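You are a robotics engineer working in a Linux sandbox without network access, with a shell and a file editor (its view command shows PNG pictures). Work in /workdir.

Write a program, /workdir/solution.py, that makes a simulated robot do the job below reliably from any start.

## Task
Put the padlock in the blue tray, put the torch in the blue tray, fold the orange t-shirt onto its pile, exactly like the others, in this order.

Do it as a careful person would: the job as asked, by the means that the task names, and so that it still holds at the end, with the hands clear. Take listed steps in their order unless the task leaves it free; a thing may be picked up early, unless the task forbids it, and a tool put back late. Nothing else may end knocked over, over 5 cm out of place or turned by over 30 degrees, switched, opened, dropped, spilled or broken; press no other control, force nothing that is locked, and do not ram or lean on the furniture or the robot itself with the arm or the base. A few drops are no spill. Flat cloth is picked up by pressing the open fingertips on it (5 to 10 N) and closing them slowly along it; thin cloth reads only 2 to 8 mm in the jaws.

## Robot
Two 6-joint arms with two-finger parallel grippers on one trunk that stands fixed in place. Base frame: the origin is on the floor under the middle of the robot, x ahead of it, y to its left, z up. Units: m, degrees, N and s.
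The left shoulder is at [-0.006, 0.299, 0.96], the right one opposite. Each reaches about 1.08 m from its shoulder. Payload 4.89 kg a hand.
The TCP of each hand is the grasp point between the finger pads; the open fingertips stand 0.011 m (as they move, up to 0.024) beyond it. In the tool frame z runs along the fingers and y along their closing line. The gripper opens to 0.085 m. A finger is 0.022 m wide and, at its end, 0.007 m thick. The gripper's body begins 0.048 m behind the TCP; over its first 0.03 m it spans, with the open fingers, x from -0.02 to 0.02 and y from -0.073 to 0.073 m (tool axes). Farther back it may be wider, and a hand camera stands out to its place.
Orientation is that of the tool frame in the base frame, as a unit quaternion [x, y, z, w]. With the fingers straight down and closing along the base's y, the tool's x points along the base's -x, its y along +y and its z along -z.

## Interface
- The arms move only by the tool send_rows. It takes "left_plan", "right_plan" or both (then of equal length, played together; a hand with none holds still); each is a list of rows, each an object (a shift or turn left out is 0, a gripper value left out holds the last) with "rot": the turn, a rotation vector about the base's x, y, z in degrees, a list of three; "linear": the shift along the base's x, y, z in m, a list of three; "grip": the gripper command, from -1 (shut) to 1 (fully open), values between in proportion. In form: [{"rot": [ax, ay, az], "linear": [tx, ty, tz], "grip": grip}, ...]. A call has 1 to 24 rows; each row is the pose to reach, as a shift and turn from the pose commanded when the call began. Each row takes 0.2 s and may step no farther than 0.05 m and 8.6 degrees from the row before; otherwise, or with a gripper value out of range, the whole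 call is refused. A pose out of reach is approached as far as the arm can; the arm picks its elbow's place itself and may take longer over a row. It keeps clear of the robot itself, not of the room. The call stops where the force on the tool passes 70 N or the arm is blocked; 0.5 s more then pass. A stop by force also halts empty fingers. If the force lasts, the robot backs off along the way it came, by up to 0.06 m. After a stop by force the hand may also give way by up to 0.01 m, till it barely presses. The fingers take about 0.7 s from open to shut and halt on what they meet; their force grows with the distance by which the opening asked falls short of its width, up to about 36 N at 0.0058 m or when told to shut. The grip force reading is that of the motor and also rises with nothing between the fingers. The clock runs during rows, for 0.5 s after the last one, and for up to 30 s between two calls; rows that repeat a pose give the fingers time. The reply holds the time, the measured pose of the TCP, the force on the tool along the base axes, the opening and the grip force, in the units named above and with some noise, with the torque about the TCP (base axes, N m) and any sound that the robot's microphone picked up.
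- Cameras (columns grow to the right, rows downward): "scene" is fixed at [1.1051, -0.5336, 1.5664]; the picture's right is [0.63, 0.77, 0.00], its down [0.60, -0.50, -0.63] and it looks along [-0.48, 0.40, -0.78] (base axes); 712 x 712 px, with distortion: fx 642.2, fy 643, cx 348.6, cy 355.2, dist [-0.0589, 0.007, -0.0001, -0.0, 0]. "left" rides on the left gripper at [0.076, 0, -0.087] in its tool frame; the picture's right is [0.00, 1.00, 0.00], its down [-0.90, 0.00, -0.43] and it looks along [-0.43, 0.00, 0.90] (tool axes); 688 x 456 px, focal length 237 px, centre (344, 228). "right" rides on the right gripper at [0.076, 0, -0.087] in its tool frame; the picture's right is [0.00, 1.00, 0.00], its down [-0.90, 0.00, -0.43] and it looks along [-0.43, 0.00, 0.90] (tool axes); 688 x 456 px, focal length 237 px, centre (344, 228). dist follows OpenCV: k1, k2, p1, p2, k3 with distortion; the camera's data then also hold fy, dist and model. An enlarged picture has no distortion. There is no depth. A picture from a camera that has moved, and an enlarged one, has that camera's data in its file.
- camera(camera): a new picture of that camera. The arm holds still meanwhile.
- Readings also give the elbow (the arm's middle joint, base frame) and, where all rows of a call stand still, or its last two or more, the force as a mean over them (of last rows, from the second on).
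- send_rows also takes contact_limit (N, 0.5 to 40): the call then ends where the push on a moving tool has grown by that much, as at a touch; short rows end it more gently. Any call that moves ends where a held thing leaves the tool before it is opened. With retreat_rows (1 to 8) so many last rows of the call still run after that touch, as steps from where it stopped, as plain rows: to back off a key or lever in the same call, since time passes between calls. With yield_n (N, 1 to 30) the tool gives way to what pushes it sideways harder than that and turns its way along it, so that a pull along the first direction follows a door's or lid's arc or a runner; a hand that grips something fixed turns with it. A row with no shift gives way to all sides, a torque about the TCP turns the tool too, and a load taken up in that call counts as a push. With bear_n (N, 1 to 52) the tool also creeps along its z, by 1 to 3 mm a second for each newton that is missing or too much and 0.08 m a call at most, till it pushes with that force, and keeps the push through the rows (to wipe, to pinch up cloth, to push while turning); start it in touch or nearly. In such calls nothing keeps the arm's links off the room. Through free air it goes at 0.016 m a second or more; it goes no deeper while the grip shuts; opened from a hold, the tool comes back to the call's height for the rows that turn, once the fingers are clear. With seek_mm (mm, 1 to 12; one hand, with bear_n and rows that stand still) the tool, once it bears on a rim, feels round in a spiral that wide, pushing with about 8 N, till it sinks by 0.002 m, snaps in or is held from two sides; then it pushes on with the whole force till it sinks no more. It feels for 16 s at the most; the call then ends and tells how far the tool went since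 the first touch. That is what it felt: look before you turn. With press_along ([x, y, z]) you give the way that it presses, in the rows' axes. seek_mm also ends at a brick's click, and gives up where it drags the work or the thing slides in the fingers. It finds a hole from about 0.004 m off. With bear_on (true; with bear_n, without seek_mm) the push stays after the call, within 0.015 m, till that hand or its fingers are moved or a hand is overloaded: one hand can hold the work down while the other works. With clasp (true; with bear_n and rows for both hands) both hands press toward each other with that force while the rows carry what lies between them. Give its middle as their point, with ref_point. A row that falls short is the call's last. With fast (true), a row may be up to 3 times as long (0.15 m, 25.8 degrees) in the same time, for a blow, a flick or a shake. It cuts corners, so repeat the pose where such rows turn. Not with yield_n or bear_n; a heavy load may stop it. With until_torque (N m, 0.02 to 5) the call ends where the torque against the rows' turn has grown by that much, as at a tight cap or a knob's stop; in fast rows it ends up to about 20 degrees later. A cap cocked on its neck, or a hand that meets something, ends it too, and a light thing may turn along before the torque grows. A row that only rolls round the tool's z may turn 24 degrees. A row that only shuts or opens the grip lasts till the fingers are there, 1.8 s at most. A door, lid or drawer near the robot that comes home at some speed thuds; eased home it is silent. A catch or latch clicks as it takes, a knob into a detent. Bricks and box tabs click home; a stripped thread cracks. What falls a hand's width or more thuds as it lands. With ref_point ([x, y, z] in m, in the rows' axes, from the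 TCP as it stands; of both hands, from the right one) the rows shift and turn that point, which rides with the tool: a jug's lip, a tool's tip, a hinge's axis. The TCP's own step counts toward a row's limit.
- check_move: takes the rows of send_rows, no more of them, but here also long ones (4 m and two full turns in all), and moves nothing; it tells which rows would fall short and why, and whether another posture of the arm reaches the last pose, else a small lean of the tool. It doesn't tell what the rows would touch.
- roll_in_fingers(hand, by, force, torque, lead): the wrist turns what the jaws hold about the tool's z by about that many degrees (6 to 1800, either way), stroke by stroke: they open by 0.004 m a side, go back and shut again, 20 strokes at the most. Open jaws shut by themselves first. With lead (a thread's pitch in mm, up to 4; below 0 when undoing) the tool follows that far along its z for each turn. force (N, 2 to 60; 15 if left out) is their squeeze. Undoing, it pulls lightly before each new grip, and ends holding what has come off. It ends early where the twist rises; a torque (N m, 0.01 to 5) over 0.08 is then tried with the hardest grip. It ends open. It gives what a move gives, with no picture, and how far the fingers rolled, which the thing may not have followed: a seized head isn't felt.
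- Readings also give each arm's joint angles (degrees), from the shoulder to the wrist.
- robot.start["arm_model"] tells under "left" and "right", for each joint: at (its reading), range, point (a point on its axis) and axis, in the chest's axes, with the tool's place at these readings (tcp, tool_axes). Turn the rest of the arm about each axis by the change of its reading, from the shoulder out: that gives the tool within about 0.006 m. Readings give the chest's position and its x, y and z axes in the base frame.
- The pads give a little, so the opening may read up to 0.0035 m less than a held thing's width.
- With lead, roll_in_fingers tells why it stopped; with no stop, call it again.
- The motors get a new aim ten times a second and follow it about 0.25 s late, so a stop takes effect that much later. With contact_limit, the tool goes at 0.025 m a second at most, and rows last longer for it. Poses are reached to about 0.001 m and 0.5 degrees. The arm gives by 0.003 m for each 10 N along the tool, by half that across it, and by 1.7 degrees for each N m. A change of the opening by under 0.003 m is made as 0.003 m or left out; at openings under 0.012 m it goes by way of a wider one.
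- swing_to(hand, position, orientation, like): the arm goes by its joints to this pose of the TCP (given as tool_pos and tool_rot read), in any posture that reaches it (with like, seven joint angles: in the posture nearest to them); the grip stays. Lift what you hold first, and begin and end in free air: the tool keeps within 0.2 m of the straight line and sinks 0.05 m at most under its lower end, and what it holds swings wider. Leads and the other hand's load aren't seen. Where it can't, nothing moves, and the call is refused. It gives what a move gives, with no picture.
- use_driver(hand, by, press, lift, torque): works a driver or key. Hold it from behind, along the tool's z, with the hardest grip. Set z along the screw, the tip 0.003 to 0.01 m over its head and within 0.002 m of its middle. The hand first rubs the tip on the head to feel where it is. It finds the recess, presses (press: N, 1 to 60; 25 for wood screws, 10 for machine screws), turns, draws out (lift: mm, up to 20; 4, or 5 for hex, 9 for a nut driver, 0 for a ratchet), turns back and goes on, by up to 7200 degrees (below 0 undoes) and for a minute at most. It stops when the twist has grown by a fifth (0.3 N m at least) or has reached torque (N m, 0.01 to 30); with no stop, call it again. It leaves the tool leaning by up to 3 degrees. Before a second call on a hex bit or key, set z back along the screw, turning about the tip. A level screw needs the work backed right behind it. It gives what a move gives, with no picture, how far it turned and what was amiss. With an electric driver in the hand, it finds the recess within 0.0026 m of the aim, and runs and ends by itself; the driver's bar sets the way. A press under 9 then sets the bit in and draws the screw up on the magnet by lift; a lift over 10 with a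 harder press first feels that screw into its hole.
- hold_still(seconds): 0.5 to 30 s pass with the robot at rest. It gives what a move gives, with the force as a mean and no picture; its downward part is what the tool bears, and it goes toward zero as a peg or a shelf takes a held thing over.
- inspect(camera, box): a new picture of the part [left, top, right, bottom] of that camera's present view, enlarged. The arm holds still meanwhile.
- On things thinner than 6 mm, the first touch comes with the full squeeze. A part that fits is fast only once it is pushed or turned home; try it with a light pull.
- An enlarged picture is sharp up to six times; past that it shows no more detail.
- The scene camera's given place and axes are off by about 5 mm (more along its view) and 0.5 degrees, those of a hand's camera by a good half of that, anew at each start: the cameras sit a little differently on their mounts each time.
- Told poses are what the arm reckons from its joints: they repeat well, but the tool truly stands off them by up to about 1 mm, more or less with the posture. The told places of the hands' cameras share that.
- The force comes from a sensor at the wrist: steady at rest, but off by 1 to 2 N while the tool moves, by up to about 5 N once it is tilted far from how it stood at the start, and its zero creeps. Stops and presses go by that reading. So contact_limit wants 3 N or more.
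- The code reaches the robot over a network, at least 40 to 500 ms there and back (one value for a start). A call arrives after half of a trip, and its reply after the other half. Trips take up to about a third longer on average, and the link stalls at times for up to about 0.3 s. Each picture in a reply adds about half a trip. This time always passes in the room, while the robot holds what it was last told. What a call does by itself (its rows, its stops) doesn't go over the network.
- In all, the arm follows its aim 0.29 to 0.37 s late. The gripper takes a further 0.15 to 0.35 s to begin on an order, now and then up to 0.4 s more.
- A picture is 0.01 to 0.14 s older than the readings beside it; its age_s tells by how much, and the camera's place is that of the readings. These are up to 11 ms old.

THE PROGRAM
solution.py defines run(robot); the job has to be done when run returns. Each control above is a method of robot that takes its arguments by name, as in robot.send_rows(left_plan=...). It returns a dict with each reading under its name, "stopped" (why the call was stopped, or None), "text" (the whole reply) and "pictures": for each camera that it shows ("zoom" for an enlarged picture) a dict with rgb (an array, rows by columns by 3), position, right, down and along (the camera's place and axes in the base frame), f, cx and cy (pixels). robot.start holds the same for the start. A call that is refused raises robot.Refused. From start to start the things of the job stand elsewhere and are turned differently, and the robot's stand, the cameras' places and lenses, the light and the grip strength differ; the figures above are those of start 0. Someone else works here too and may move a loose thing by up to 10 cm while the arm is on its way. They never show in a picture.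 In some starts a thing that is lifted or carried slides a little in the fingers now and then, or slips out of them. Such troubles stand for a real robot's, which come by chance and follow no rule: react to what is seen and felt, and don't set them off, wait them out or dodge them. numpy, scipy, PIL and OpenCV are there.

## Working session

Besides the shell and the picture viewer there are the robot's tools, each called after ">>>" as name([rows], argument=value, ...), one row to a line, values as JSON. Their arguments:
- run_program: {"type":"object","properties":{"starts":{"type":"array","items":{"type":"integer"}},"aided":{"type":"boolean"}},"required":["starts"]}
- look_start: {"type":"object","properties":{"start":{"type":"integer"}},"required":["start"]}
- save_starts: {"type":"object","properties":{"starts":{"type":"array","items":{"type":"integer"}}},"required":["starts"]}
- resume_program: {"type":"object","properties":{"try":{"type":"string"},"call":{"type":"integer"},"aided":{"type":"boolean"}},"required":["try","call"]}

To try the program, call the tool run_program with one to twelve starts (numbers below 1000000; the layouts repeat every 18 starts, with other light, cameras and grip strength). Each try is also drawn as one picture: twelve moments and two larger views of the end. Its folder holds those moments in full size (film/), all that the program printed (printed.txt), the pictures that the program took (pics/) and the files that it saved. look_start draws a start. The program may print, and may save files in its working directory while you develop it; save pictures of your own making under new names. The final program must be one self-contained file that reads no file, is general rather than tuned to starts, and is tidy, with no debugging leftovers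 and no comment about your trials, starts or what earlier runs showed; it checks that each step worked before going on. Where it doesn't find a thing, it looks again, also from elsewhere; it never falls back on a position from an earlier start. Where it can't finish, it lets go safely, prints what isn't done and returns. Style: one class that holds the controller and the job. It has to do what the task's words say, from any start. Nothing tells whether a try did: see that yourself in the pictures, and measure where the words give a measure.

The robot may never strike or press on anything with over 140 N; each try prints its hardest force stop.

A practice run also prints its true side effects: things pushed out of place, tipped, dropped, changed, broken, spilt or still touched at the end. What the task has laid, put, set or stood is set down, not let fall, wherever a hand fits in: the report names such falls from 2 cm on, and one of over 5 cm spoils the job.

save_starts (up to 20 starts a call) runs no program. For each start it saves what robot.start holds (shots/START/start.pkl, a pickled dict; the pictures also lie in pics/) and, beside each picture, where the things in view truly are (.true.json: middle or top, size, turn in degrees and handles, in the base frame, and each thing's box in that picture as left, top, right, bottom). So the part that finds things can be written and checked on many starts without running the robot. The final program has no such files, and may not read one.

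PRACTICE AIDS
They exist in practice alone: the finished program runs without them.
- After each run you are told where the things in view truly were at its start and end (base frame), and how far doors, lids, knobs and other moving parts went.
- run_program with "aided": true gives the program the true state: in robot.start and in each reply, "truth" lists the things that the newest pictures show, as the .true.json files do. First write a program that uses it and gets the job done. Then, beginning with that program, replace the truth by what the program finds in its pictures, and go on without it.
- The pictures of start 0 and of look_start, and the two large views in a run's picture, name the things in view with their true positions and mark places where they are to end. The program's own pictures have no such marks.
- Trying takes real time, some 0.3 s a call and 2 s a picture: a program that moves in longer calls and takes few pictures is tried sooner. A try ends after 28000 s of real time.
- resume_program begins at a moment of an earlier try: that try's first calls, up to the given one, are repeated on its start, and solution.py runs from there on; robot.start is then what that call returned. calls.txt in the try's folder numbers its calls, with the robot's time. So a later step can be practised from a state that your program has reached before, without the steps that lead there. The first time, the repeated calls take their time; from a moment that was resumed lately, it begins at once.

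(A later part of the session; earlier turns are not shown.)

```bash
cd /workdir; sed -n 1,520p core.py
```

```text
"""Puts the padlock and the torch in the blue tray, then folds the orange t-shirt onto its pile."""
import contextlib
import itertools

import cv2
import numpy as np
from scipy import ndimage
from scipy.spatial.transform import Rotation as Rot

HANDS = ("left", "right")
SIDE = {"left": 1, "right": -1}
OTHER = {"left": "right", "right": "left"}
UP = np.array([0.0, 0.0, 1.0])
TABLE = 0.74
OPEN, PINCH = 0.085, 0.045
JOINT_LOW = np.array([-165, -90, 8, -60, 14, -170])
JOINT_HIGH = np.array([165, 107, 155, 268, 160, 170])
FINGER_OUTLINE = np.array([(0, 456), (95, 340), (165, 322), (208, 283), (238, 257), (272, 257), (272, 298),
                           (247, 347), (258, 400), (285, 377), (344, 377), (344, 456)])
THINGS = {"padlock": dict(height=0.019, width=0.042, length=0.038, overhang=0.015),
          "torch": dict(height=0.028, width=0.042, length=0.062, overhang=0.0)}
TRAY_RIM, TRAY_FLOOR, TRAY_INSIDE = 0.035, 0.004, np.array([0.16, 0.12])
CARRY = 0.053
PILE_LENGTH, PILE_WIDTH, PILE_HEIGHT = 0.35, 0.28, 0.03
SHIRT_LENGTH, NECK_DEPTH = 0.68, 0.025
BY_NECK, BY_SLEEVE = (0.036, -0.147), (0.11, -0.28)
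COLLAR_SHOWS, NECK_FITS, NECK_MAY_FIT = 0.016, 0.0032, 0.0047
FOLD_LINE, ALL_LAYERS, NEAT = 0.136, 0.004, 0.025
PATIENCE = 1200
TO_AND_FRO = ((0.12, 0.314), (0.262, 0.208), (0.206, 0.236), (0.15, 0.251), (0.112, 0.237), (-0.1, 0.04), (-0.124, 0.025))
HALF_NECK = np.array([(0, 0), (0.001, 0.02), (0.006, 0.042), (0.014, 0.06), (0.024, 0.075), (0.009, 0.089), (-0.016, 0.16)])


class Setback(Exception):
    """A step did not work out; the caller looks again and starts over."""


# ---------------------------------------------------------------- geometry

def unit(v):
    v = np.asarray(v, float)
    return v / (np.linalg.norm(v) + 1e-12)


def at(p, z):
    return np.array([p[0], p[1], z], float)


def heading(v):
    return np.degrees(np.arctan2(v[1], v[0]))


def toward(angle):
    return np.array([np.cos(np.radians(angle)), np.sin(np.radians(angle)), 0.0])


def wrap(angle, period=360):
    return (angle + period / 2) % period - period / 2


def gap(a, b):
    return float(np.hypot(a[0] - b[0], a[1] - b[1]))


def turned(yaw=0.0, lean=0.0):
    """Fingers down, closing across the heading yaw, their tips leaning toward it."""
    return Rot.from_euler("ZY", [yaw, 180 - lean], degrees=True)


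def shoulder(hand):
    return np.array([0.06, 0.42 * SIDE[hand], 0.96])


def joints(hand, position, rotation):
    """The arm's six angles for a tool pose, elbow up, or None beyond its reach."""
    side, axes = SIDE[hand], rotation.as_matrix()
    along = axes[:, 2]
    wrist = position - 0.242 * along - shoulder(hand)
    radius = np.hypot(wrist[0], wrist[1])
    if radius < 0.2:
        return None
    swing = np.arctan2(wrist[1], wrist[0]) + side * np.arcsin(0.134 / radius)
    outward = np.array([np.cos(swing), np.sin(swing), 0.0])
    sideways = np.array([-outward[1], outward[0], 0.0])
    rise = np.arctan2(along @ outward, -along[2])
    link = outward * np.cos(rise) + UP * np.sin(rise)
    out, up = wrist @ outward - 0.1 * np.cos(rise), wrist[2] - 0.1 * np.sin(rise)
    bend = (out ** 2 + up ** 2 - 0.425 ** 2 - 0.392 ** 2) / (2 * 0.425 * 0.392)
    if abs(bend) > 1:
        return None
    elbow = np.arccos(bend)
    lift = np.arctan2(out, up) - np.arctan2(0.392 * np.sin(elbow), 0.425 + 0.392 * np.cos(elbow))
    roll = np.arctan2(side * (link @ axes[:, 1]) * -1, -link @ axes[:, 0])
    return np.degrees([-side * swing, lift, elbow, rise + lift + elbow, np.arccos(-side * along @ sideways), roll])


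def reachable(hand, position, rotation, elbow=8):
    q = joints(hand, position, rotation)
    return q is not None and q[2] > elbow and bool(np.all(q > JOINT_LOW) and np.all(q < JOINT_HIGH))


def attitude(hand, position, rotation):
    """A rotation as the fingers' lean along x and y and their twist, counted within the wrist's range."""
    along = rotation.apply(UP)
    lean = np.degrees(np.arccos(np.clip(-along[2], -1, 1))) * unit(along[:2])
    upright = Rot.from_rotvec([lean[1], -lean[0], 0], degrees=True).inv() * rotation
    outward = heading(position - shoulder(hand)) + 10 * SIDE[hand]
    return np.array([*lean, outward + wrap(heading(upright.apply([-1.0, 0, 0])) - outward)])


def from_attitude(values):
    values = np.asarray(values, float)
    x, y, twist = np.moveaxis(values, -1, 0)
    return (Rot.from_rotvec(np.stack([y, -x, 0 * x], -1), degrees=True)
            * Rot.from_euler("ZY", np.stack([twist, 0 * twist + 180], -1), degrees=True))


def held(hand, position, twist, least=0.0):
    """The nearest pose with this twist; it leans outward no more than the arm's reach calls for."""
    outward = unit((np.array(position, float) - shoulder(hand))[:2])
    leans = np.arange(least, 80, 4.0)
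    rotations = from_attitude(np.column_stack([np.outer(leans, outward), np.full(len(leans), twist)]))
    for short in np.arange(0, 0.5, 0.01):
        place = position - short * at(outward, 0)
        for elbow in (32, 14):
            for index in range(len(leans)):
                if reachable(hand, place, rotations[index], elbow):
                    return place, rotations[index]
    raise Setback("a place is out of reach")


def above(hand, position, rotation):
    """A pose from which the hand can come down to this one."""
    return held(hand, position + 0.14 * UP, attitude(hand, position, rotation)[2])


def tips_at(hand, spot, twist, least=0.0):
    """The pose that holds the shut fingertips at spot."""
    rotation = held(hand, spot + 0.02 * UP, twist, least)[1]
    lean = np.degrees(np.arccos(min(1, -rotation.apply(UP)[2])))
    return held(hand, spot - tip_length(0) * rotation.apply(UP), twist, lean)


def span(z):
    """How far from its shoulder's axis a hand can hold cloth at this height."""
    return np.sqrt(1.045 ** 2 - (z - 0.93) ** 2)


def farthest(hand, y, z):
    """The greatest x at which a hand can hold cloth at this y and height."""
    return shoulder(hand)[0] + np.sqrt(max(0, span(z) ** 2 - (y - shoulder(hand)[1]) ** 2))


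def pinch_pose(hand, spot, facing, opening, prefer=None, floor=TABLE, least=0):
    """The pose with both fingertips on the floor at spot, closing as nearly as may be across the heading facing.

    Given a heading to prefer, the hand may also be turned by half a turn toward it.
    """
    outward = heading(at(spot, 0) - shoulder(hand))
    for swerve in sorted(range(-90, 90, 10), key=abs):
        yaws = [facing + swerve]
        if prefer is not None:
            yaws = sorted((yaws[0], yaws[0] + 180), key=lambda yaw: abs(wrap(yaw - prefer)))
        for yaw, lean in itertools.product(yaws, range(least, 45, 4)):
            rotation = turned(yaw, lean * np.sign(np.cos(np.radians(yaw - outward))))
            position = tcp_for(at(spot, floor), rotation, opening)
            if (reachable(hand, position, rotation, 20) and reachable(hand, position + 0.06 * UP, rotation, 12)
                    and abs(joints(hand, position, rotation)[5]) < 158):
                return position, rotation
    raise Setback("a place is out of reach")


def tip_length(opening):
    """How far the fingertips stand beyond the TCP at this opening."""
    return 0.024 - 0.057 + np.sqrt(0.057 ** 2 - (opening / 2 - 0.005) ** 2)


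def tcp_for(spot, rotation, opening):
    """The TCP at which the lowest edge of the fingertips is at spot."""
    along, across = rotation.apply(UP), rotation.apply([1.0, 0.0, 0.0])
    return spot - along * tip_length(opening) + 0.011 * across * np.clip(across[2] * 8, -1, 1)


def grasp_point(hold, place, rotation, floor):
    """The TCP for this hold on a thing that lies at place, with the fingertips just clear of its floor."""
    along = rotation.apply(UP)
    height = tcp_for(at(place, floor + 0.004), rotation, hold["width"])[2]
    middle = at(place, floor + hold["height"] / 2 + 0.002)
    return middle + along * (height - middle[2]) / along[2]


# ---------------------------------------------------------------- pictures

def project(picture, points):
    rays = points - picture["position"]
    depth = rays @ picture["along"]
    ahead = np.maximum(depth, 1e-3)
    x, y = rays @ picture["right"] / ahead, rays @ picture["down"] / ahead
    if "dist" in picture:
        r2 = np.minimum(x * x + y * y, 3)
        stretch = 1 + picture["dist"][0] * r2 + picture["dist"][1] * r2 ** 2
        x, y = x * stretch, y * stretch
    column = np.where(depth > 1e-3, picture["cx"] + picture["f"] * x - 0.5, -1e4)
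    return np.stack([column, picture["cy"] + picture.get("fy", picture["f"]) * y - 0.5], -1)


def plan_view(picture, low, high, cell, z=TABLE):
    """The picture laid on the level z: rows run along x, columns along y, from the corner low."""
    x, y = np.meshgrid(np.arange(low[0], high[0], cell), np.arange(low[1], high[1], cell), indexing="ij")
    pixels = project(picture, np.stack([x, y, np.full_like(x, z)], -1)).astype(np.float32)
    clear = picture.get("clear", np.ones(picture["rgb"].shape[:2], np.uint8))
    return dict(rgb=cv2.remap(picture["rgb"], pixels, None, cv2.INTER_LINEAR),
                seen=cv2.remap(clear, pixels, None, cv2.INTER_NEAREST) > 0,
                low=np.array(low[:2], float), cell=cell, x=x, y=y)


def channels(view):
    return cv2.split(cv2.GaussianBlur(view["rgb"], (0, 0), 0.8).astype(np.float32))


def colour_mask(view, name, darkness=0.55):
    r, g, b = channels(view)
    if name == "cloth":
        mask = (r > 1.5 * g) & (r > 1.8 * b) & (r - g > 12) & (g > 0.75 * b)
    elif name == "tray":
        mask = (b > 1.5 * r) & (b > 1.2 * g) & (b - r > 14)
    elif name == "button":
        mask = (r > 1.6 * g) & (r > 1.6 * b) & (r - g > 12) & (g < 1.3 * b + 4)
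    elif name == "padlock":
        mask = (g > 1.4 * b) & (r > 0.95 * g) & (r < 1.55 * g) & (g - b > 16)
    else:
        plain = view["seen"] & (np.abs(r - b) < 0.25 * g)
        grey = np.percentile(g[plain], 60) if plain.any() else 0
        mask = (g < darkness * grey) & (np.abs(r - b) < 8 + 0.25 * g) & ~grown(colour_mask(view, "tray"), 1)
    return mask & view["seen"]


def pieces(view, mask, least):
    """The mask's connected parts of at least that area, holes filled, the largest first."""
    outlines = cv2.findContours(mask.astype(np.uint8), cv2.RETR_EXTERNAL, cv2.CHAIN_APPROX_NONE)[0]
    found = []
    for outline in outlines:
        area = cv2.contourArea(outline) * view["cell"] ** 2
        if area >= least:
            filled = cv2.drawContours(np.zeros(mask.shape, np.uint8), [outline], 0, 1, -1) > 0
            found.append(dict(area=area, mask=filled, outline=view["low"] + outline[:, 0, ::-1] * view["cell"]))
    return sorted(found, key=lambda piece: -piece["area"])


def rectangle(points):
    """The least rectangle round the points: its middle, the heading of its long side, length and width."""
    middle, (first, second), angle = cv2.minAreaRect((points * 1000).astype(np.float32))
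    if first < second:
        first, second, angle = second, first, angle + 90
    return dict(middle=np.array(middle) / 1000, yaw=wrap(angle, 180), length=first / 1000, width=second / 1000)


def patch(view, middle, yaw, length, width):
    """The cells of a view that lie in a rectangle."""
    c, s = toward(yaw)[:2]
    dx, dy = view["x"] - middle[0], view["y"] - middle[1]
    return (np.abs(dx * c + dy * s) < length / 2) & (np.abs(dy * c - dx * s) < width / 2)


def grown(mask, cells):
    size = 2 * int(cells) + 1
    return cv2.dilate(mask.astype(np.uint8), cv2.getStructuringElement(cv2.MORPH_ELLIPSE, (size, size))) > 0


def shrunk(mask, cells):
    return ~grown(~mask, cells)


def find_tray(picture, low, high, cell):
    view = plan_view(picture, low, high, cell, TABLE + TRAY_RIM)
    for piece in pieces(view, shrunk(grown(colour_mask(view, "tray"), 2), 2), 0.012):
        box = rectangle(piece["outline"])
        if 0.155 < box["length"] < 0.21 and 0.115 < box["width"] < 0.17:
            return box
    return None


def refit_tray(picture, tray):
    """The tray's place from a picture that shows only a part of it, or None if it shows too little."""
    view = plan_view(picture, tray["middle"] - 0.24, tray["middle"] + 0.24, 0.002, TABLE + TRAY_RIM)
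    blue = colour_mask(view, "tray")
    for piece in pieces(view, blue, 0.002):
        blue |= piece["mask"]
    votes = np.where(blue, 1, -1).astype(np.float32) * view["seen"]
    middle = np.array(votes.shape) // 2
    best = (0.003 / 0.002 ** 2, None)
    for turn in (0, -3, 3, -6, 6, -10, 10, -15, 15, -21, 21, -28, 28):
        shape = patch(view, view["low"] + middle * 0.002, tray["yaw"] + turn, 0.17, 0.13)
        shape = shape[middle[0] - 55:middle[0] + 56, middle[1] - 55:middle[1] + 56]
        score = cv2.matchTemplate(votes, shape.astype(np.float32), cv2.TM_CCORR)
        rows, columns = np.indices(score.shape) + 55
        score -= 2 * np.hypot(rows - middle[0], columns - middle[1]) + 6 * abs(turn)
        index = np.unravel_index(np.argmax(score), score.shape)
        if score[index] > best[0]:
            best = (score[index], dict(tray, middle=view["low"] + (np.array(index) + 55) * 0.002, yaw=tray["yaw"] + turn))
    return best[1]


def find_torch_top(view):
    """The torch by its red button and the pale lens beside it, both set in a dark body; None if they do not show."""
    green, cell = channels(view)[1], view["cell"]
    smooth = cv2.GaussianBlur(green, (0, 0), 0.004 / cell)
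    probes = np.array([(along, side * across) for side in (-1, 1) for along, across in (
        (0.012, 0.004), (0.002, 0.013), (0.018, 0.015), (0.031, 0.017), (0.044, 0.012))])
    for piece in pieces(view, colour_mask(view, "button"), 0.00002):
        frames = [dict(middle=piece["outline"].mean(axis=0), yaw=yaw) for yaw in range(0, 360, 6)]
        shades = [(lookup(view, smooth, placed(frame, 0.031)), lookup(view, green, placed(frame, probes[:, :1], probes[:, 1:])).mean())
                  for frame in frames]
        (lens, body), frame = max(zip(shades, frames), key=lambda entry: entry[0][0] / (entry[0][1] + 8))
        button, centre = frame["middle"], placed(frame, 0.031)
        if piece["area"] > 0.0002 or lens < 1.7 * body + 10 or np.any(centre < view["low"] + 0.02) or np.any(
                centre > (view["x"].max() - 0.02, view["y"].max() - 0.02)):
            continue
        for _ in range(3):
            disc = np.hypot(view["x"] - centre[0], view["y"] - centre[1]) < 0.0155
            pale = disc & (green > (lens + body) / 2)
            centre = np.array([view["x"][pale].mean(), view["y"][pale].mean()])
        if 0.0003 < pale.sum() * cell ** 2 < 0.00065 and abs(gap(centre, button) - 0.031) < 0.005 and view["seen"][disc].all():
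            return dict(middle=0.6 * centre + 0.4 * button, yaw=heading(centre - button))
    return None


def find_thing(picture, name, low, high, cell):
    """The padlock's body or the torch: its middle and the heading of its length."""
    size = THINGS[name]
    view = plan_view(picture, low, high, cell, TABLE + size["height"] - 0.0015)
    top = find_torch_top(view) if name == "torch" else None
    if top:
        return top
    masks = [shrunk(grown(colour_mask(view, name, darkness), 0.003 / cell), 0.003 / cell)
             for darkness in ((0.55, 0.44, 0.35, 0.28) if name == "torch" else (None,))]
    best, least = None, 0.025 if name == "torch" else 0.05
    for mask in masks:
        for piece in pieces(view, mask, 0.3 * size["width"] * size["length"]):
            box = rectangle(piece["outline"])
            misfit = (abs(box["length"] - max(size["length"], size["width"]))
                      + abs(box["width"] - min(size["length"], size["width"])))
            inside = np.all(box["middle"] > view["low"] + 0.03) and np.all(box["middle"] < np.array(high) - 0.03)
            solid = mask[piece["mask"]].mean() > 0.6 and view["seen"][grown(piece["mask"], 2)].all()
            if misfit < least and inside and solid:
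                best, least = box, misfit
    if best is not None and name == "padlock":
        red = channels(view)[0]
        edges = np.hypot(cv2.Sobel(red, -1, 1, 0), cv2.Sobel(red, -1, 0, 1)) * ~grown(masks[0], 0.003 / cell)
        best["yaw"] = max((best["yaw"] + turn for turn in (0, 90, 180, 270)), key=lambda yaw: np.percentile(edges[
            patch(view, best["middle"] + 0.036 * toward(yaw)[:2], yaw, 0.022, 0.034)], 60))
    return best


def find_pile(picture, low, high, cell, yaws=range(-90, 90, 5), height=PILE_HEIGHT):
    """The folded pile: the place where a rectangle of its size covers smooth cloth and has bare table round it."""
    view = plan_view(picture, low, high, cell, TABLE + height)
    cloth = colour_mask(view, "cloth")
    shade = np.log(channels(view)[0] + 10)
    rough = cv2.blur(np.abs(shade - cv2.blur(shade, (5, 5))) * shrunk(cloth, 3), (5, 5)) > 0.02
    inner = np.where(cloth, np.where(rough, -0.5, 1), -1).astype(np.float32) * view["seen"]
    outer = (view["seen"] & ~cloth).astype(np.float32)
    reach = int(0.27 / cell)
    inner, outer = (cv2.copyMakeBorder(votes, *[reach] * 4, cv2.BORDER_CONSTANT) for votes in (inner, outer))
    steps = np.arange(-reach, reach + 1) * cell
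    stencil = dict(zip("xy", np.meshgrid(steps, steps, indexing="ij")))
    best = (0.7 * PILE_LENGTH * PILE_WIDTH / cell ** 2, None)
    for yaw in yaws:
        body = patch(stencil, (0, 0), yaw, PILE_LENGTH, PILE_WIDTH)
        rim = patch(stencil, (0, 0), yaw, PILE_LENGTH + 0.06, PILE_WIDTH + 0.06) & ~body
        score = (cv2.matchTemplate(inner, body.astype(np.float32), cv2.TM_CCORR)
                 + cv2.matchTemplate(outer, rim.astype(np.float32), cv2.TM_CCORR) / 2)
        index = np.unravel_index(np.argmax(score), score.shape)
        if score[index] > best[0]:
            best = (score[index], dict(middle=view["low"] + np.array(index) * cell, yaw=float(yaw),
                                       length=PILE_LENGTH, width=PILE_WIDTH))
    return best[1]


def corners(box):
    along, across = toward(box["yaw"])[:2] * box["length"] / 2, toward(box["yaw"] + 90)[:2] * box["width"] / 2
    return box["middle"] + np.array([along + across, along - across, -along - across, -along + across])


def find_near_edge(views):
    """The x of the table's edge on the robot's side: the nearest long straight step in brightness."""
    steps = []
    for view in views:
        grey = np.log(channels(view)[1] + 8)
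        step = np.zeros_like(grey)
        step[2:-2] = np.clip(grey[4:] - grey[:-4], -0.15, 0.15)
        steps.append(np.where(shrunk(view["seen"], 3), step, 0))
    profile = np.abs(np.hstack(steps).sum(axis=1))
    xs = views[0]["x"][:, 0]
    profile[xs > 0.72] = 0
    profile = ndimage.uniform_filter1d(profile, 3)
    return float(xs[np.argmax(profile)])


def find_left_end(picture, edge, tray):
    """The y at which the table ends beyond the tray."""
    y = tray["middle"][1]
    view = plan_view(picture, (edge + 0.03, y + 0.1), (edge + 0.45, y + 0.75), 0.0025)
    grey = np.log(channels(view)[1] + 8)
    step = np.zeros_like(grey)
    step[:, 2:-2] = np.clip(grey[:, 4:] - grey[:, :-4], -0.15, 0.15)
    profile = np.abs((step * shrunk(view["seen"], 3)).mean(axis=0))
    return float(view["y"][0, np.argmax(profile > 0.6 * profile.max())])


def trace(line, spacing):
    """Evenly spaced points along a polyline."""
    lengths = np.concatenate([[0], np.cumsum(np.linalg.norm(np.diff(line, axis=0), axis=1))])
    steps = np.arange(spacing / 2, lengths[-1], spacing)
    return np.column_stack([np.interp(steps, lengths, line[:, axis]) for axis in (0, 1)])


def lookup(view, values, points):
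    cells = np.rint((points - view["low"]) / view["cell"]).astype(int)
    return values[np.clip(cells[..., 0], 0, values.shape[0] - 1), np.clip(cells[..., 1], 0, values.shape[1] - 1)]


def placed(frame, along, across=0.0):
    """The point at these offsets from a frame's origin."""
    return frame["middle"] + along * toward(frame["yaw"])[:2] + across * toward(frame["yaw"] + 90)[:2]


def extreme(outline, direction):
    return outline[np.argmax(outline @ np.asarray(direction, float)[:2])]


def nearest_on(outline, spot):
    return outline[np.argmin(np.linalg.norm(outline - spot, axis=1))]


def find_neck(view, expected, spread=40):
    """Where the outline fits the back neckline with its two peaks: its middle, the heading it opens to, the misfit."""
    shape = trace(np.vstack([HALF_NECK[:0:-1] * (1, -1), HALF_NECK]), 0.007)
    tangents = np.gradient(shape, axis=0)
    normals = tangents[:, ::-1] * (1, -1) / np.linalg.norm(tangents, axis=1, keepdims=True)
    probes = np.stack([shape + 0.005 * normals, shape - 0.005 * normals])
    mask = view["shirt"]["mask"]
    distance = (ndimage.distance_transform_edt(~mask) - ndimage.distance_transform_edt(mask)) * view["cell"]
    distance[~view["known"]] = np.nan

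    def best_of(anchors, yaws):
        axes = np.array([[toward(yaw)[:2], toward(yaw + 90)[:2]] for yaw in yaws])
        values = lookup(view, distance, anchors[:, None, None, None] + probes @ axes[:, None])
        misses = (np.abs(values[:, :, 0] - 0.006) + np.abs(values[:, :, 1] + 0.006)) / 2
        misfit = np.nan_to_num(np.minimum(misses, 0.01), nan=0.007).mean(axis=2)
        anchor, turn = np.unravel_index(np.argmin(misfit), misfit.shape)
        return dict(middle=anchors[anchor], yaw=float(yaws[turn]), misfit=float(misfit[anchor, turn]))

    rough = best_of(view["shirt"]["outline"][::2], expected + np.arange(-spread, spread + 1, 4))
    shifts = np.mgrid[-3:4, -3:4].reshape(2, -1).T * 0.0015
    return best_of(rough["middle"] + shifts, rough["yaw"] + np.arange(-3, 4))


def on_shirt(neck, down, across=0.0):
    """The point of the shirt that lies this far down from the neck's peaks and across from its middle."""
    return placed(neck, NECK_DEPTH - down, across)


def find_collar(picture, guess, reach, z):
    """The neck's frame near a guess, by the dark seam of the front collar, with that seam's contrast."""
    cell, size = 0.0015, 80
    view = plan_view(picture, guess["middle"] - reach - size * cell, guess["middle"] + reach + size * cell, cell, z)
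    shade = np.log(view["rgb"][..., 0] + np.float32(10))
    dips = np.clip(cv2.GaussianBlur(shade, (0, 0), 3.5) - cv2.GaussianBlur(shade, (0, 0), 0.8), -0.035, 0.035)
    angles = np.radians(np.linspace(-72, 72, 120))[:, None]
    seam = placed(dict(guess, middle=0), 0.02 - 0.103 * np.cos(angles), 0.087 * np.sin(angles))
    stencil = np.zeros((2 * size + 1, 2 * size + 1), np.float32)
    np.add.at(stencil, tuple(np.rint(seam / cell).astype(int).T + size), 1 / len(seam))
    score = cv2.matchTemplate(dips * shrunk(colour_mask(view, "cloth"), 4), stencil, cv2.TM_CCORR)
    index = np.unravel_index(np.argmax(score), score.shape)
    return dict(middle=view["low"] + (np.array(index) + size) * cell, yaw=guess["yaw"], contrast=float(score[index]))


def covers(view, neck, top, bottom, width):
    """Whether the shirt fills this stretch down from its neck, as far as that can be seen."""
    body = patch(view, on_shirt(neck, (top + bottom) / 2), neck["yaw"], bottom - top, width) & view["known"]
    return body.any() and view["shirt"]["mask"][body].mean() > 0.98


def find_flat_shirt(view, slack):
    """The neck's frame if the body lies spread out, collar to the right, and wrinkles or flaps take no more than slack."""
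    neck, mask = find_neck(view, -90), view["shirt"]["mask"]
    points = np.column_stack([view["x"][mask], view["y"][mask]])
    for _ in range(2):
        lower = np.abs(in_frame(neck, points)[:, 0] + 0.48) < 0.14
        if not lower.any():
            return None
        neck["yaw"] = heading(neck["middle"] - points[lower].mean(axis=0))
    tops, bottoms = ends_of(view["shirt"]["outline"], neck, (-0.15, 0.15))
    whole = ((bottoms - tops).min() > SHIRT_LENGTH - shoulder_drop(0.15) - slack
             and side_of(view["shirt"]["outline"], neck, 1, [-0.1])[0] > 0.32 - 2 * slack)
    return neck if whole and neck["misfit"] < NECK_FITS and covers(view, neck, 0.07, 0.63, 0.41) else None


def find_corners(view, leg=0.036):
    """The outline's sharp convex corners, each with the points that follow it along either side."""
    outline = view["shirt"]["outline"]
    ring = trace(ndimage.gaussian_filter1d(np.vstack([outline, outline[:1]]), 1.5, axis=0, mode="wrap"), 0.003)
    reach = int(leg / 0.003)
    arriving, leaving = ring - np.roll(ring, reach, 0), np.roll(ring, -reach, 0) - ring
    turn = wrap(heading(leaving.T) - heading(arriving.T))
    turn *= np.sign(turn.sum())
    sharpest = (turn == ndimage.maximum_filter1d(turn, 2 * reach, mode="wrap")) & (turn > 50)
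    return [dict(tip=ring[index], turn=turn[index], sides=(np.roll(ring, -index, 0), np.roll(ring, -index - 1, 0)[::-1]))
            for index in np.flatnonzero(sharpest & lookup(view, view["known"], ring))]


def find_hem_corner(view, ends, neck):
    """A free corner of the hem, and which of the ends its straight edge runs to; (None, None) if there is none."""
    all_corners = [corner for corner in find_corners(view) if neck is None or gap(corner["tip"], neck["middle"]) > 0.12]
    found = [(np.inf, None, None)]
    for corner in all_corners:
        name = min(ends, key=lambda end: gap(ends[end], corner["tip"]))
        line = ends[name] - corner["tip"]
        on_cuff = any(gap(side[index], other["tip"]) < 0.002 and gap(corner["tip"], other["tip"]) > 0.0028 * index
```

```bash
cd /workdir; sed -n 520,980p core.py
```

```text
        on_cuff = any(gap(side[index], other["tip"]) < 0.002 and gap(corner["tip"], other["tip"]) > 0.0028 * index
                      for other in all_corners for side in corner["sides"] for index in range(30, min(62, len(side))))
        if on_cuff or not (0.26 < np.linalg.norm(line) < 0.54 and 55 < corner["turn"] < 125):
            continue
        for side in corner["sides"]:
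            leg = side[:66] - corner["tip"]
            swerve = abs(wrap(heading(leg[-1]) - heading(line)))
            if swerve < 20 and np.abs(leg @ toward(heading(leg[-1]) + 90)[:2]).max() < 0.015:
                found.append((swerve + abs(corner["turn"] - 90) / 2, corner["tip"], name))
    return min(found, key=lambda entry: entry[0])[1:]


def near_corner(outline, neck, down, across, rise):
    """The outline's corner about this place of the shirt, on the side nearer to the robot, or None."""
    side = -np.sign(toward(neck["yaw"] + 90)[0])
    near = np.linalg.norm(outline - on_shirt(neck, down, side * across), axis=1) < 0.18
    return extreme(outline[near], side * toward(neck["yaw"] + 90) + rise * toward(neck["yaw"])) if near.any() else None


def face_up(view, neck):
    return find_collar(view["pictures"]["right"], neck, 0.025, TABLE + 0.005)["contrast"] > COLLAR_SHOWS


def inward_at(view, spot, radius=0.06):
    """The direction in which the cloth lies from a point of its outline."""
    near = view["shirt"]["mask"] & (np.hypot(view["x"] - spot[0], view["y"] - spot[1]) < radius)
    return unit([view["x"][near].mean() - spot[0], view["y"][near].mean() - spot[1]])


def in_frame(frame, points):
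    return (points - frame["middle"]) @ np.array([toward(frame["yaw"])[:2], toward(frame["yaw"] + 90)[:2]]).T


def side_of(outline, frame, side, stations):
    """How far the outline reaches to this side of a frame's axis, at these stations along it."""
    along, across = in_frame(frame, outline).T
    near = np.abs(along - np.asarray(stations)[:, None]) < 0.008
    return side * np.where(near, side * across, -np.inf).max(axis=1)


def ends_of(outline, neck, stations):
    """How far down from the neck's peaks the outline begins and ends, at these stations across the shirt."""
    return [NECK_DEPTH + side_of(outline, dict(neck, yaw=neck["yaw"] + 90), side, stations) for side in (-1, 1)]


def shoulder_drop(across):
    """How far down from the neck's peaks the shoulder lies at this distance from the middle."""
    return np.interp(np.abs(across), (0.089, 0.208), (0.016, 0.058))


class Job:
    def __init__(self, robot):
        self.robot = robot
        self.now = robot.start
        self.overview = []
        self.tray = self.pile = self.homes = None
        self.edge = self.end = None
        self.low = self.high = self.centre = None
        self.loaded = False

    # ------------------------------------------------------------ moving

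    def position(self, hand):
        return np.array(self.now[hand + "_tool_pos"])

    def rotation(self, hand):
        return Rot.from_quat(self.now[hand + "_tool_rot"])

    def opening(self, hand):
        return self.now[hand + "_gripper_width"]

    def force(self, hand):
        return np.array(self.now.get(hand + "_mean force", self.now[hand + "_contact_force"]))

    def send(self, **plan):
        try:
            self.now = self.robot.send_rows(**plan)
        except self.robot.Refused as refusal:
            raise Setback(f"a move was refused ({refusal})") from refusal
        return self.now["stopped"]

    def move(self, step=0.048, rest=0, **ways):
        """Goes through waypoints (position, rotation, opening); None keeps a value. Returns why it stopped."""
        options = {key: ways.pop(key) for key in list(ways) if key not in HANDS}
        ways = {hand: way if isinstance(way, list) else [way] for hand, way in ways.items()}
        turn = 8.2
        if step > 0.05:
            options["fast"] = True
            turn = min(22.0, 200 * step)
        poses = {hand: [(self.position(hand), self.rotation(hand), None)] for hand in ways}
        for index in range(max(map(len, ways.values()))):
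            legs, count = {}, 1
            for hand, way in ways.items():
                position, rotation, opening = (*(way[index] if index < len(way) else ()), None, None, None)[:3]
                start, facing = poses[hand][-1][:2]
                position = start if position is None else np.array(position, float)
                first, last = attitude(hand, start, facing), attitude(hand, position, facing if rotation is None else rotation)
                probe = from_attitude(np.linspace(first, last, 9))
                legs[hand] = (start, position, first, last, opening)
                count = max(count, int(np.ceil(np.linalg.norm(position - start) / step)),
                            int(np.ceil(8 * np.degrees((probe[1:] * probe[:-1].inv()).magnitude().max()) / turn)))
            for hand, (start, position, first, last, opening) in legs.items():
                poses[hand] += [(start + (position - start) * share, from_attitude(first + (last - first) * share), opening)
                                for share in np.arange(1, count + 1) / count]
        return self.play({hand: way[1:] + [(*way[-1][:2], None)] * rest for hand, way in poses.items()}, options)

    def play(self, poses, options):
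        total = len(next(iter(poses.values())))
        origin = {hand: (self.position(hand), self.rotation(hand)) for hand in poses}
        for first in range(0, total, 24):
            plan = {}
            for hand in poses:
                start, facing = origin[hand]
                rows = plan[hand + "_plan"] = []
                for position, rotation, opening in poses[hand][first:first + 24]:
                    rows.append({"linear": (position - start).tolist(),
                                 "rot": (rotation * facing.inv()).as_rotvec(degrees=True).tolist()})
                    if opening is not None:
                        rows[-1]["grip"] = float(np.clip(2 * opening / OPEN - 1, -1, 1))
                    origin[hand] = (position, rotation)
            if self.send(**plan, **options):
                break
        return self.now["stopped"]

    def travel(self, **goals):
        return self.move(0.1, **goals)

    def twist(self, hand):
        return attitude(hand, self.position(hand), self.rotation(hand))[2]

    def grip(self, hand, opening):
        return self.move(**{hand: (None, None, opening)})

    # ------------------------------------------------------------ looking

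    def picture(self, camera):
        picture = dict(self.robot.camera(camera=camera)["pictures"][camera])
        if camera in HANDS:
            clear = np.ones(picture["rgb"].shape[:2], np.uint8)
            if self.opening(camera) > OPEN - 0.006:
                mirrored = np.array([clear.shape[1], 0]) + FINGER_OUTLINE * (-1, 1)
                cv2.fillPoly(clear, [FINGER_OUTLINE], 0)
                cv2.fillPoly(clear, [mirrored], 0)
            else:
                clear[232:] = 0
            picture["clear"] = clear
        return picture

    def viewpoint(self, hand, spot, height, yaw=0.0):
        """A pose that holds the hand's camera as nearly as it can straight over the spot."""
        away = unit(at(spot, 0) - at(shoulder(hand), 0))
        for back in np.arange(0, 0.7, 0.02):
            camera = at(spot, TABLE + height) - back * away
            slant = np.degrees(np.arctan2(back * away @ toward(yaw), height))
            for extra in (-8, -3):
                rotation = turned(yaw, slant + extra)
                position = camera - rotation.apply([0.076, 0, -0.087])
                if reachable(hand, position, rotation, 18):
                    return position, rotation, OPEN
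        raise Setback("no place to look from")

    def park(self, hand):
        return np.array([0.5, 0.55 * SIDE[hand], 1.2]), turned(0, 10), OPEN

    def survey(self):
        """Finds the table's edges, the tray and the pile from above."""
        self.travel(**{hand: (np.array([0.6, y, 1.33]), turned(0, 8), OPEN)
                       for hand, y in (("left", 0.3), ("right", -0.5))})
        self.overview = pictures = [self.picture(hand) for hand in HANDS]
        self.edge = find_near_edge([plan_view(picture, (0.36, y - 0.4), (0.76, y + 0.4), 0.0025)
                                    for picture, y in zip(pictures, (0.1, -0.4))])
        self.pile = self.search(lambda picture, low, high, _: find_pile(picture, (low[0], -1.25), high, 0.005), pictures[::-1])
        self.tray = self.search(find_tray, pictures)
        if self.pile is None or self.tray is None:
            raise Setback("the tray or the pile is not to be seen")
        self.end = find_left_end(pictures[0], self.edge, self.tray)

    # ------------------------------------------------------------ padlock and torch

    def nearer_hand(self, spot):
        return "left" if spot[1] > -0.12 else "right"

    def search(self, finder, pictures=()):
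        """Runs a finder over the table on the given pictures, then on new ones from other places."""
        low, high = (self.edge - 0.02, -1.1), (self.edge + 0.6, 0.95)
        for picture in pictures:
            found = finder(picture, low, high, 0.002)
            if found:
                return found
        for hand, y in (("left", 0.3), ("left", 0.6), ("left", 0.0), ("right", -0.3), ("right", -0.7)):
            self.travel(**{hand: self.viewpoint(hand, (self.edge + 0.2, y), 0.45), OTHER[hand]: self.park(OTHER[hand])})
            found = finder(self.picture(hand), low, high, 0.002) or finder(self.picture("scene"), low, high, 0.002)
            if found:
                return found
        return None

    def look_closely(self, hand, finder, rough, height):
        """Looks from straight above, again while the thing is not under the camera."""
        for _ in range(3):
            self.travel(**{hand: self.viewpoint(hand, rough["middle"], height)})
            found = finder(self.picture(hand), rough["middle"] - 0.22, rough["middle"] + 0.22, 0.001)
            if found is None:
                raise Setback("lost sight of it")
            if gap(found["middle"], rough["middle"]) < 0.03:
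                break
            rough = found
        return found

    def carry_plan(self, hand, thing, spot, yaw):
        """The tool's rotations for taking a thing and for setting it down level, its length along yaw."""
        best = None
        for lean in (0, 8, -8, 16, -16, 24, -24, 32, -32):
            for take in (thing["yaw"], thing["yaw"] + 180):
                for put in (yaw, yaw + 180):
                    poses = [(at(place, TABLE + rise), turned(angle, lean))
                             for place, angle in ((thing["middle"], take), (spot, put)) for rise in (0.02, 0.12)]
                    if all(reachable(hand, *pose, 20) for pose in poses):
                        cost = 8 * abs(lean) + sum(abs(joints(hand, *pose)[5]) for pose in poses) / 8
                        if best is None or cost < best[0]:
                            best = (cost, poses[0][1], poses[2][1])
        if best is None:
            raise Setback("out of reach")
        return best[1:]

    def beyond_tray(self, name, thing):
        """How far a thing stands out over the tray's inside, along the tray and across it."""
        size = THINGS[name]
        footprint = dict(middle=placed(thing, size["overhang"]), yaw=thing["yaw"],
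                         length=size["length"] + 2 * size["overhang"] - 0.01, width=size["width"] - 0.012)
        points = in_frame(self.tray, corners(footprint))
        return (points - np.clip(points, -TRAY_INSIDE / 2, TRAY_INSIDE / 2)).sum(axis=0) / 2

    def nudge(self, hand, thing, excess):
        """Sweeps a thing that leans on the tray's rim into the tray with the fingertips."""
        outward = unit(placed(self.tray, *excess) - self.tray["middle"])
        rim = placed(self.tray, *np.where(excess == 0, in_frame(self.tray, placed(thing, 0.01)), np.sign(excess) * TRAY_INSIDE / 2))
        poses = [pinch_pose(hand, rim + out * outward, heading(outward), 0.025, 0, TABLE + TRAY_RIM + 0.002)
                 for out in (0.055, -0.008)]
        self.travel(**{hand: (poses[0][0] + 0.05 * UP, poses[0][1], 0.025)})
        self.move(**{hand: poses[0]}, contact_limit=6)
        self.move(**{hand: poses[1]}, contact_limit=8)
        self.move(**{hand: (self.position(hand) + 0.08 * UP,)})

    def tray_spot(self, end):
        along = toward(90 + wrap(self.tray["yaw"] - 90, 180))[:2]
        return self.tray["middle"] + 0.033 * end * along

    def put_in_tray(self, name, end, count):
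        def finder(picture, low, high, cell):
            return find_thing(picture, name, low, high, cell)

        pictures = () if count else self.overview
        thing, tray = self.search(finder, pictures), self.search(find_tray, pictures)
        if thing is None or tray is None:
            raise Setback(f"the {name} or the tray is not to be seen")
        hand = self.nearer_hand((thing["middle"] + tray["middle"]) / 2)
        if self.position(OTHER[hand])[1] * SIDE[hand] > -0.4:
            self.travel(**{OTHER[hand]: self.park(OTHER[hand])})
        self.tray = self.look_closely(hand, find_tray, tray, 0.3)
        thing = self.look_closely(hand, finder, thing, 0.24)
        excess = self.beyond_tray(name, thing)
        if np.abs(excess).max() < 0.002:
            return
        if np.all(np.abs(in_frame(self.tray, thing["middle"])) < TRAY_INSIDE / 2 + 0.01):
            self.nudge(hand, thing, excess)
            raise Setback(f"the {name} leaned on the tray's rim")
        hold = self.holds(name, thing)[count % 3 == 2]
        take, put = self.carry_plan(hand, hold, self.tray_spot(end), self.tray["yaw"] + hold["lies"])
        self.pick_up(hand, hold, take, finder, thing["middle"])
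        self.set_down(hand, hold, end, put, (put * take.inv()).apply(toward(hold["yaw"]))[:2])
        self.travel(**{hand: self.viewpoint(hand, self.tray["middle"], 0.3)})
        picture = self.picture(hand)
        self.tray = refit_tray(picture, self.tray) or self.tray
        thing = finder(picture, self.tray["middle"] - 0.2, self.tray["middle"] + 0.2, 0.001)
        if thing is None or np.abs(self.beyond_tray(name, thing)).max() > 0.002:
            raise Setback(f"the {name} is not in the tray")

    def holds(self, name, thing):
        """The holds on a thing's sides and on its ends; first the one that leaves the fingers clear of the tray."""
        def room(hold):
            fingers = in_frame(self.tray, corners(dict(hold, length=0.022, width=hold["width"] + 0.036)))
            return min(0.008, (np.abs(fingers) - TRAY_INSIDE / 2).max(axis=1).min())

        sides = dict(THINGS[name], name=name, middle=thing["middle"], yaw=thing["yaw"], lies=90)
        ends = dict(sides, middle=placed(thing, sides["overhang"]), yaw=thing["yaw"] + 90, lies=0,
                    width=sides["length"] + 2 * sides["overhang"], overhang=0.0)
        return sorted((sides, ends), key=room, reverse=True)

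    def pick_up(self, hand, hold, take, finder, middle):
        """Takes the thing that was seen at middle, if it is still there, and notes how wide it reads in the jaws."""
        wide, grasp = min(OPEN, hold["width"] + 0.022), grasp_point(hold, hold["middle"], take, TABLE)
        self.travel(**{hand: (grasp + 0.07 * UP, take, OPEN)})
        again = finder(self.picture(hand), middle - 0.15, middle + 0.15, 0.001)
        if again is None or gap(again["middle"], middle) > 0.012:
            raise Setback(f"the {hold['name']} has been moved")
        self.move(**{hand: [(grasp + 0.05 * UP, take, wide), (grasp + 0.036 * UP, take)]}, rest=1)
        touched = self.move(**{hand: (grasp, take)}, contact_limit=6)
        if not touched:
            self.grip(hand, 0)
        if touched or not -0.018 < self.opening(hand) - hold["width"] < 0.007:
            self.move(**{hand: [(None, None, wide), (grasp + 0.1 * UP, take)]})
            raise Setback(f"the {hold['name']} did not come between the jaws")
        hold["width"] = self.opening(hand)
        self.carry(hand, hold, [(grasp + 0.02 * UP, take), (grasp + CARRY * UP, take)])

    def set_down(self, hand, hold, end, put, pointing):
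        """Carries the thing just over the tray's rim, checks where the tray is now, and lowers it to a touch."""
        for _ in range(4):
            place = self.tray_spot(end) - hold["overhang"] * pointing
            goal = grasp_point(hold, place, put, TABLE + TRAY_FLOOR)
            self.carry(hand, hold, (goal + (CARRY - TRAY_FLOOR) * UP, put))
            tray = (refit_tray(self.picture(hand), self.tray)
                    or find_tray(self.picture("scene"), self.tray["middle"] - 0.3, self.tray["middle"] + 0.3, 0.002) or self.tray)
            if gap(tray["middle"], self.tray["middle"]) < 0.008 and abs(wrap(tray["yaw"] - self.tray["yaw"], 180)) < 5:
                break
            twist = Rot.from_euler("z", wrap(tray["yaw"] - self.tray["yaw"], 180), degrees=True)
            put, pointing, self.tray = twist * put, twist.apply(at(pointing, 0))[:2], tray
        self.move(**{hand: (goal - 0.004 * UP, put)}, contact_limit=5)
        if self.opening(hand) > 0.02 and self.position(hand)[2] > goal[2] + 0.018:
            self.move(**{hand: (self.position(hand) + 0.006 * UP,)})
            inward = unit(at(self.tray["middle"] - place, 0))
            self.move(**{hand: (self.position(hand) + 0.012 * inward,)})
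            self.move(**{hand: (goal + 0.012 * inward - 0.004 * UP, put)}, contact_limit=5)
        here = self.position(hand)
        self.move(**{hand: [(None, None, hold["width"] + 0.014), (), (here + 0.02 * UP,), (here + 0.1 * UP,)]})

    def carry(self, hand, hold, way):
        self.move(**{hand: way})
        if self.now["stopped"] or self.opening(hand) < hold["width"] - 0.009:
            if self.opening(hand) > hold["width"] - 0.009:
                self.move(**{hand: (self.position(hand) - CARRY * UP,)}, contact_limit=5)
            self.move(**{hand: [(None, None, hold["width"] + 0.015), (self.position(hand) + 0.1 * UP,)]})
            raise Setback(f"the {hold['name']} slipped out of the jaws")

    # ------------------------------------------------------------ cloth

    def cloth_view(self, *pictures, z=TABLE + 0.005):
        """A plan of the table with the shirt's outline; the pile's place is left out."""
        low, high = (self.edge - 0.1, self.low - 0.3), (self.edge + 0.7, self.high + 0.2)
        view, nearest = None, None
        for picture in pictures:
            part, camera = plan_view(picture, low, high, 0.0025, z), picture["position"]
            raised = camera[:2] + (corners(self.pile) - camera[:2]) * (camera[2] - z) / (camera[2] - TABLE - PILE_HEIGHT)
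            hull = cv2.convexHull(((np.vstack([raised, corners(self.pile)]) - low) / 0.0025)[:, ::-1].astype(np.int32))
            part["seen"] &= ~grown(cv2.fillConvexPoly(np.zeros(part["seen"].shape, np.uint8), hull, 1), 7)
            distance = np.where(part["seen"], np.hypot(part["x"] - camera[0], part["y"] - camera[1]), np.inf)
            if view is None:
                view, nearest = part, distance
            else:
                view["rgb"][distance < nearest] = part["rgb"][distance < nearest]
                view["seen"] |= part["seen"]
        view["seen"] &= view["x"] > self.edge
        view["known"] = shrunk(view["seen"], 4)
        found = pieces(view, grown(shrunk(colour_mask(view, "cloth"), 1), 1), 0.004)
        if not found:
            raise Setback("the shirt is not to be seen")
        view["shirt"] = found[0]
        return view

    def slide_tray(self, shift):
        """Takes the tray by the rim at its left end and slides it over the table."""
        along = toward(90 + wrap(self.tray["yaw"] - 90, 180))
        rim = at(self.tray["middle"], TABLE + TRAY_RIM + 0.011) + 0.083 * along
        goal = rim + at(shift, 0)
        for lean in range(0, 44, 4):
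            rotation = turned(heading(along) - 90, lean)
            if all(reachable("left", place + rise * UP, rotation, 20) for place in (rim, goal) for rise in (0, 0.06)):
                break
        else:
            raise Setback("the tray is out of reach")
        self.travel(left=[(rim + 0.06 * UP, rotation, 0.03), (), ()])
        self.move(left=(rim + 0.025 * UP,))
        if not self.move(left=(rim,), contact_limit=8):
            self.grip("left", 0)
            if 0.001 < self.opening("left") < 0.012:
                self.move(0.03, left=[(goal,), ()])
                self.tray = dict(self.tray, middle=self.tray["middle"] + shift)
        self.move(0.03, left=[(None, None, 0.03), (), (self.position("left") + 0.06 * UP,)])

    def move_tray(self, goal):
        for _ in range(4):
            self.tray = self.look_closely("left", find_tray, self.tray, 0.3)
            if gap(self.tray["middle"], goal) < 0.02:
                return
            self.slide_tray(goal - self.tray["middle"])
        raise Setback("the tray does not slide")

    def look_at_pile(self, guess):
        """Finds the pile near a guess; returns the picture."""
        self.travel(right=self.viewpoint("right", guess["middle"], 0.46, guess["yaw"] + 90), rest=1)
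        picture, height = self.picture("right"), PILE_HEIGHT + 0.008 * self.loaded
        low, high = guess["middle"] - 0.34, guess["middle"] + 0.34
        rough = find_pile(picture, low, high, 0.005, guess["yaw"] + np.arange(-45, 46, 5), height)
        if rough is None:
            raise Setback("the pile is not to be seen")
        self.pile = find_pile(picture, low, high, 0.0025, rough["yaw"] + np.arange(-4, 5), height) or rough
        return picture

    def slide_pile(self, goal):
        """Slides the pile along an arc: by pressing on its top or, once the shirt is on it, with the fingertips on its side."""
        pile, loaded, turn = self.pile, self.loaded, goal["yaw"] - self.pile["yaw"]
        course = heading(goal["middle"] - pile["middle"]) - pile["yaw"] - turn / 2
        length = gap(goal["middle"], pile["middle"]) / np.sinc(turn / 360)
        turn = np.clip(turn, -125 * length, 125 * length)
        slant = wrap(course, 90)
        if loaded and abs(slant) > 28:
            length *= np.cos(np.radians(slant)) / np.cos(np.radians(28))
            course, slant = course - slant + 28 * np.sign(slant), 28 * np.sign(slant)
        side = pile["yaw"] + course - slant
        contact = -0.045 * np.radians(turn) / length * toward(course + 90)[:2]
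        twist = heading(at(pile["middle"] + goal["middle"], 0) / 2 - shoulder("right")) - turn / 2
        if loaded:
            normal, half = toward(course - slant)[:2], np.array([PILE_LENGTH, PILE_WIDTH]) / 2
            contact -= toward(course)[:2] * (contact @ normal + half @ np.abs(normal)) / np.cos(np.radians(slant))
            contact = np.where(np.abs(normal) > 0.5, contact - 0.02 * normal, np.clip(contact, 0.06 - half, half - 0.06))
            twist += wrap(side - twist, 180)
        shares = np.linspace(0, 1, 9)
        frames = [dict(yaw=pile["yaw"] + share * turn, middle=pile["middle"] + share * length * np.sinc(share * turn / 360)
                       * toward(pile["yaw"] + course + share * turn / 2)[:2]) for share in shares]
        spots = [at(placed(frame, *contact), TABLE + (0.004 if loaded else PILE_HEIGHT)) for frame in frames]
        outward = heading(spots[4] - shoulder("right")) - turn / 2
        for lean in range(0, 40, 3):
            rotations = [from_attitude([*(lean * toward(outward + swing) + 25 * loaded * toward(side + swing))[:2], twist + swing])
                         for swing in shares * turn]
            way = [(tcp_for(spot, rotation, OPEN) + 0.046 * abs(rotation.apply([0, 1.0, 0])[2]) * UP, rotation)
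                   for spot, rotation in zip(spots, rotations)]
            if all(reachable("right", *pose, 16) for pose in way):
                break
        else:
            raise Setback("the pile is out of reach")
        behind = -0.04 * toward(side) if loaded else 0.006 * UP
        self.travel(right=[(way[0][0] + behind + 0.08 * UP, way[0][1], OPEN), (way[0][0] + behind + 0.02 * UP,), (way[0][0] + behind,)])
        if loaded:
            self.move(0.025, right=way)
        else:
            self.move(right=way[0], bear_n=10, rest=5)
            sunk = (self.position("right") - way[0][0]) * UP
            self.move(0.025, right=[(position + sunk, rotation) for position, rotation in way[1:]], bear_n=10)
        behind = -0.025 * toward(side + turn) if loaded else 0.01 * UP
        here = self.position("right") + behind
        self.travel(right=[(here,), held("right", here + 0.09 * UP, self.twist("right"))])
        return frames[-1]

    def move_pile(self, goal):
        """Slides the pile in stages, with a look after each, till it is near the goal."""
        for _ in range(6):
            offset, turn = goal["middle"] - self.pile["middle"], goal["yaw"] - self.pile["yaw"]
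            if np.linalg.norm(offset) < (0.024 if self.loaded else 0.018):
                break
            share = 0.6 if self.loaded and np.linalg.norm(offset) > 0.15 else 1
            self.look_at_pile(self.slide_pile(dict(middle=self.pile["middle"] + share * offset, yaw=self.pile["yaw"] + share * turn)))

    def make_room(self):
        """Slides the tray and the pile apart as far as the spread shirt needs."""
        self.look_at_pile(self.pile)
        self.homes = self.homes or dict(tray=self.tray, pile=self.pile)
        ys = corners(self.tray)[:, 1]
        shift = min(max(0.5, corners(self.homes["pile"])[:, 1].max() + 0.95) - ys.min(), self.end - 0.02 - ys.max())
        if shift > 0.03:
            self.move_tray(self.tray["middle"] + (0, shift))
        self.high = corners(self.tray)[:, 1].min()
```

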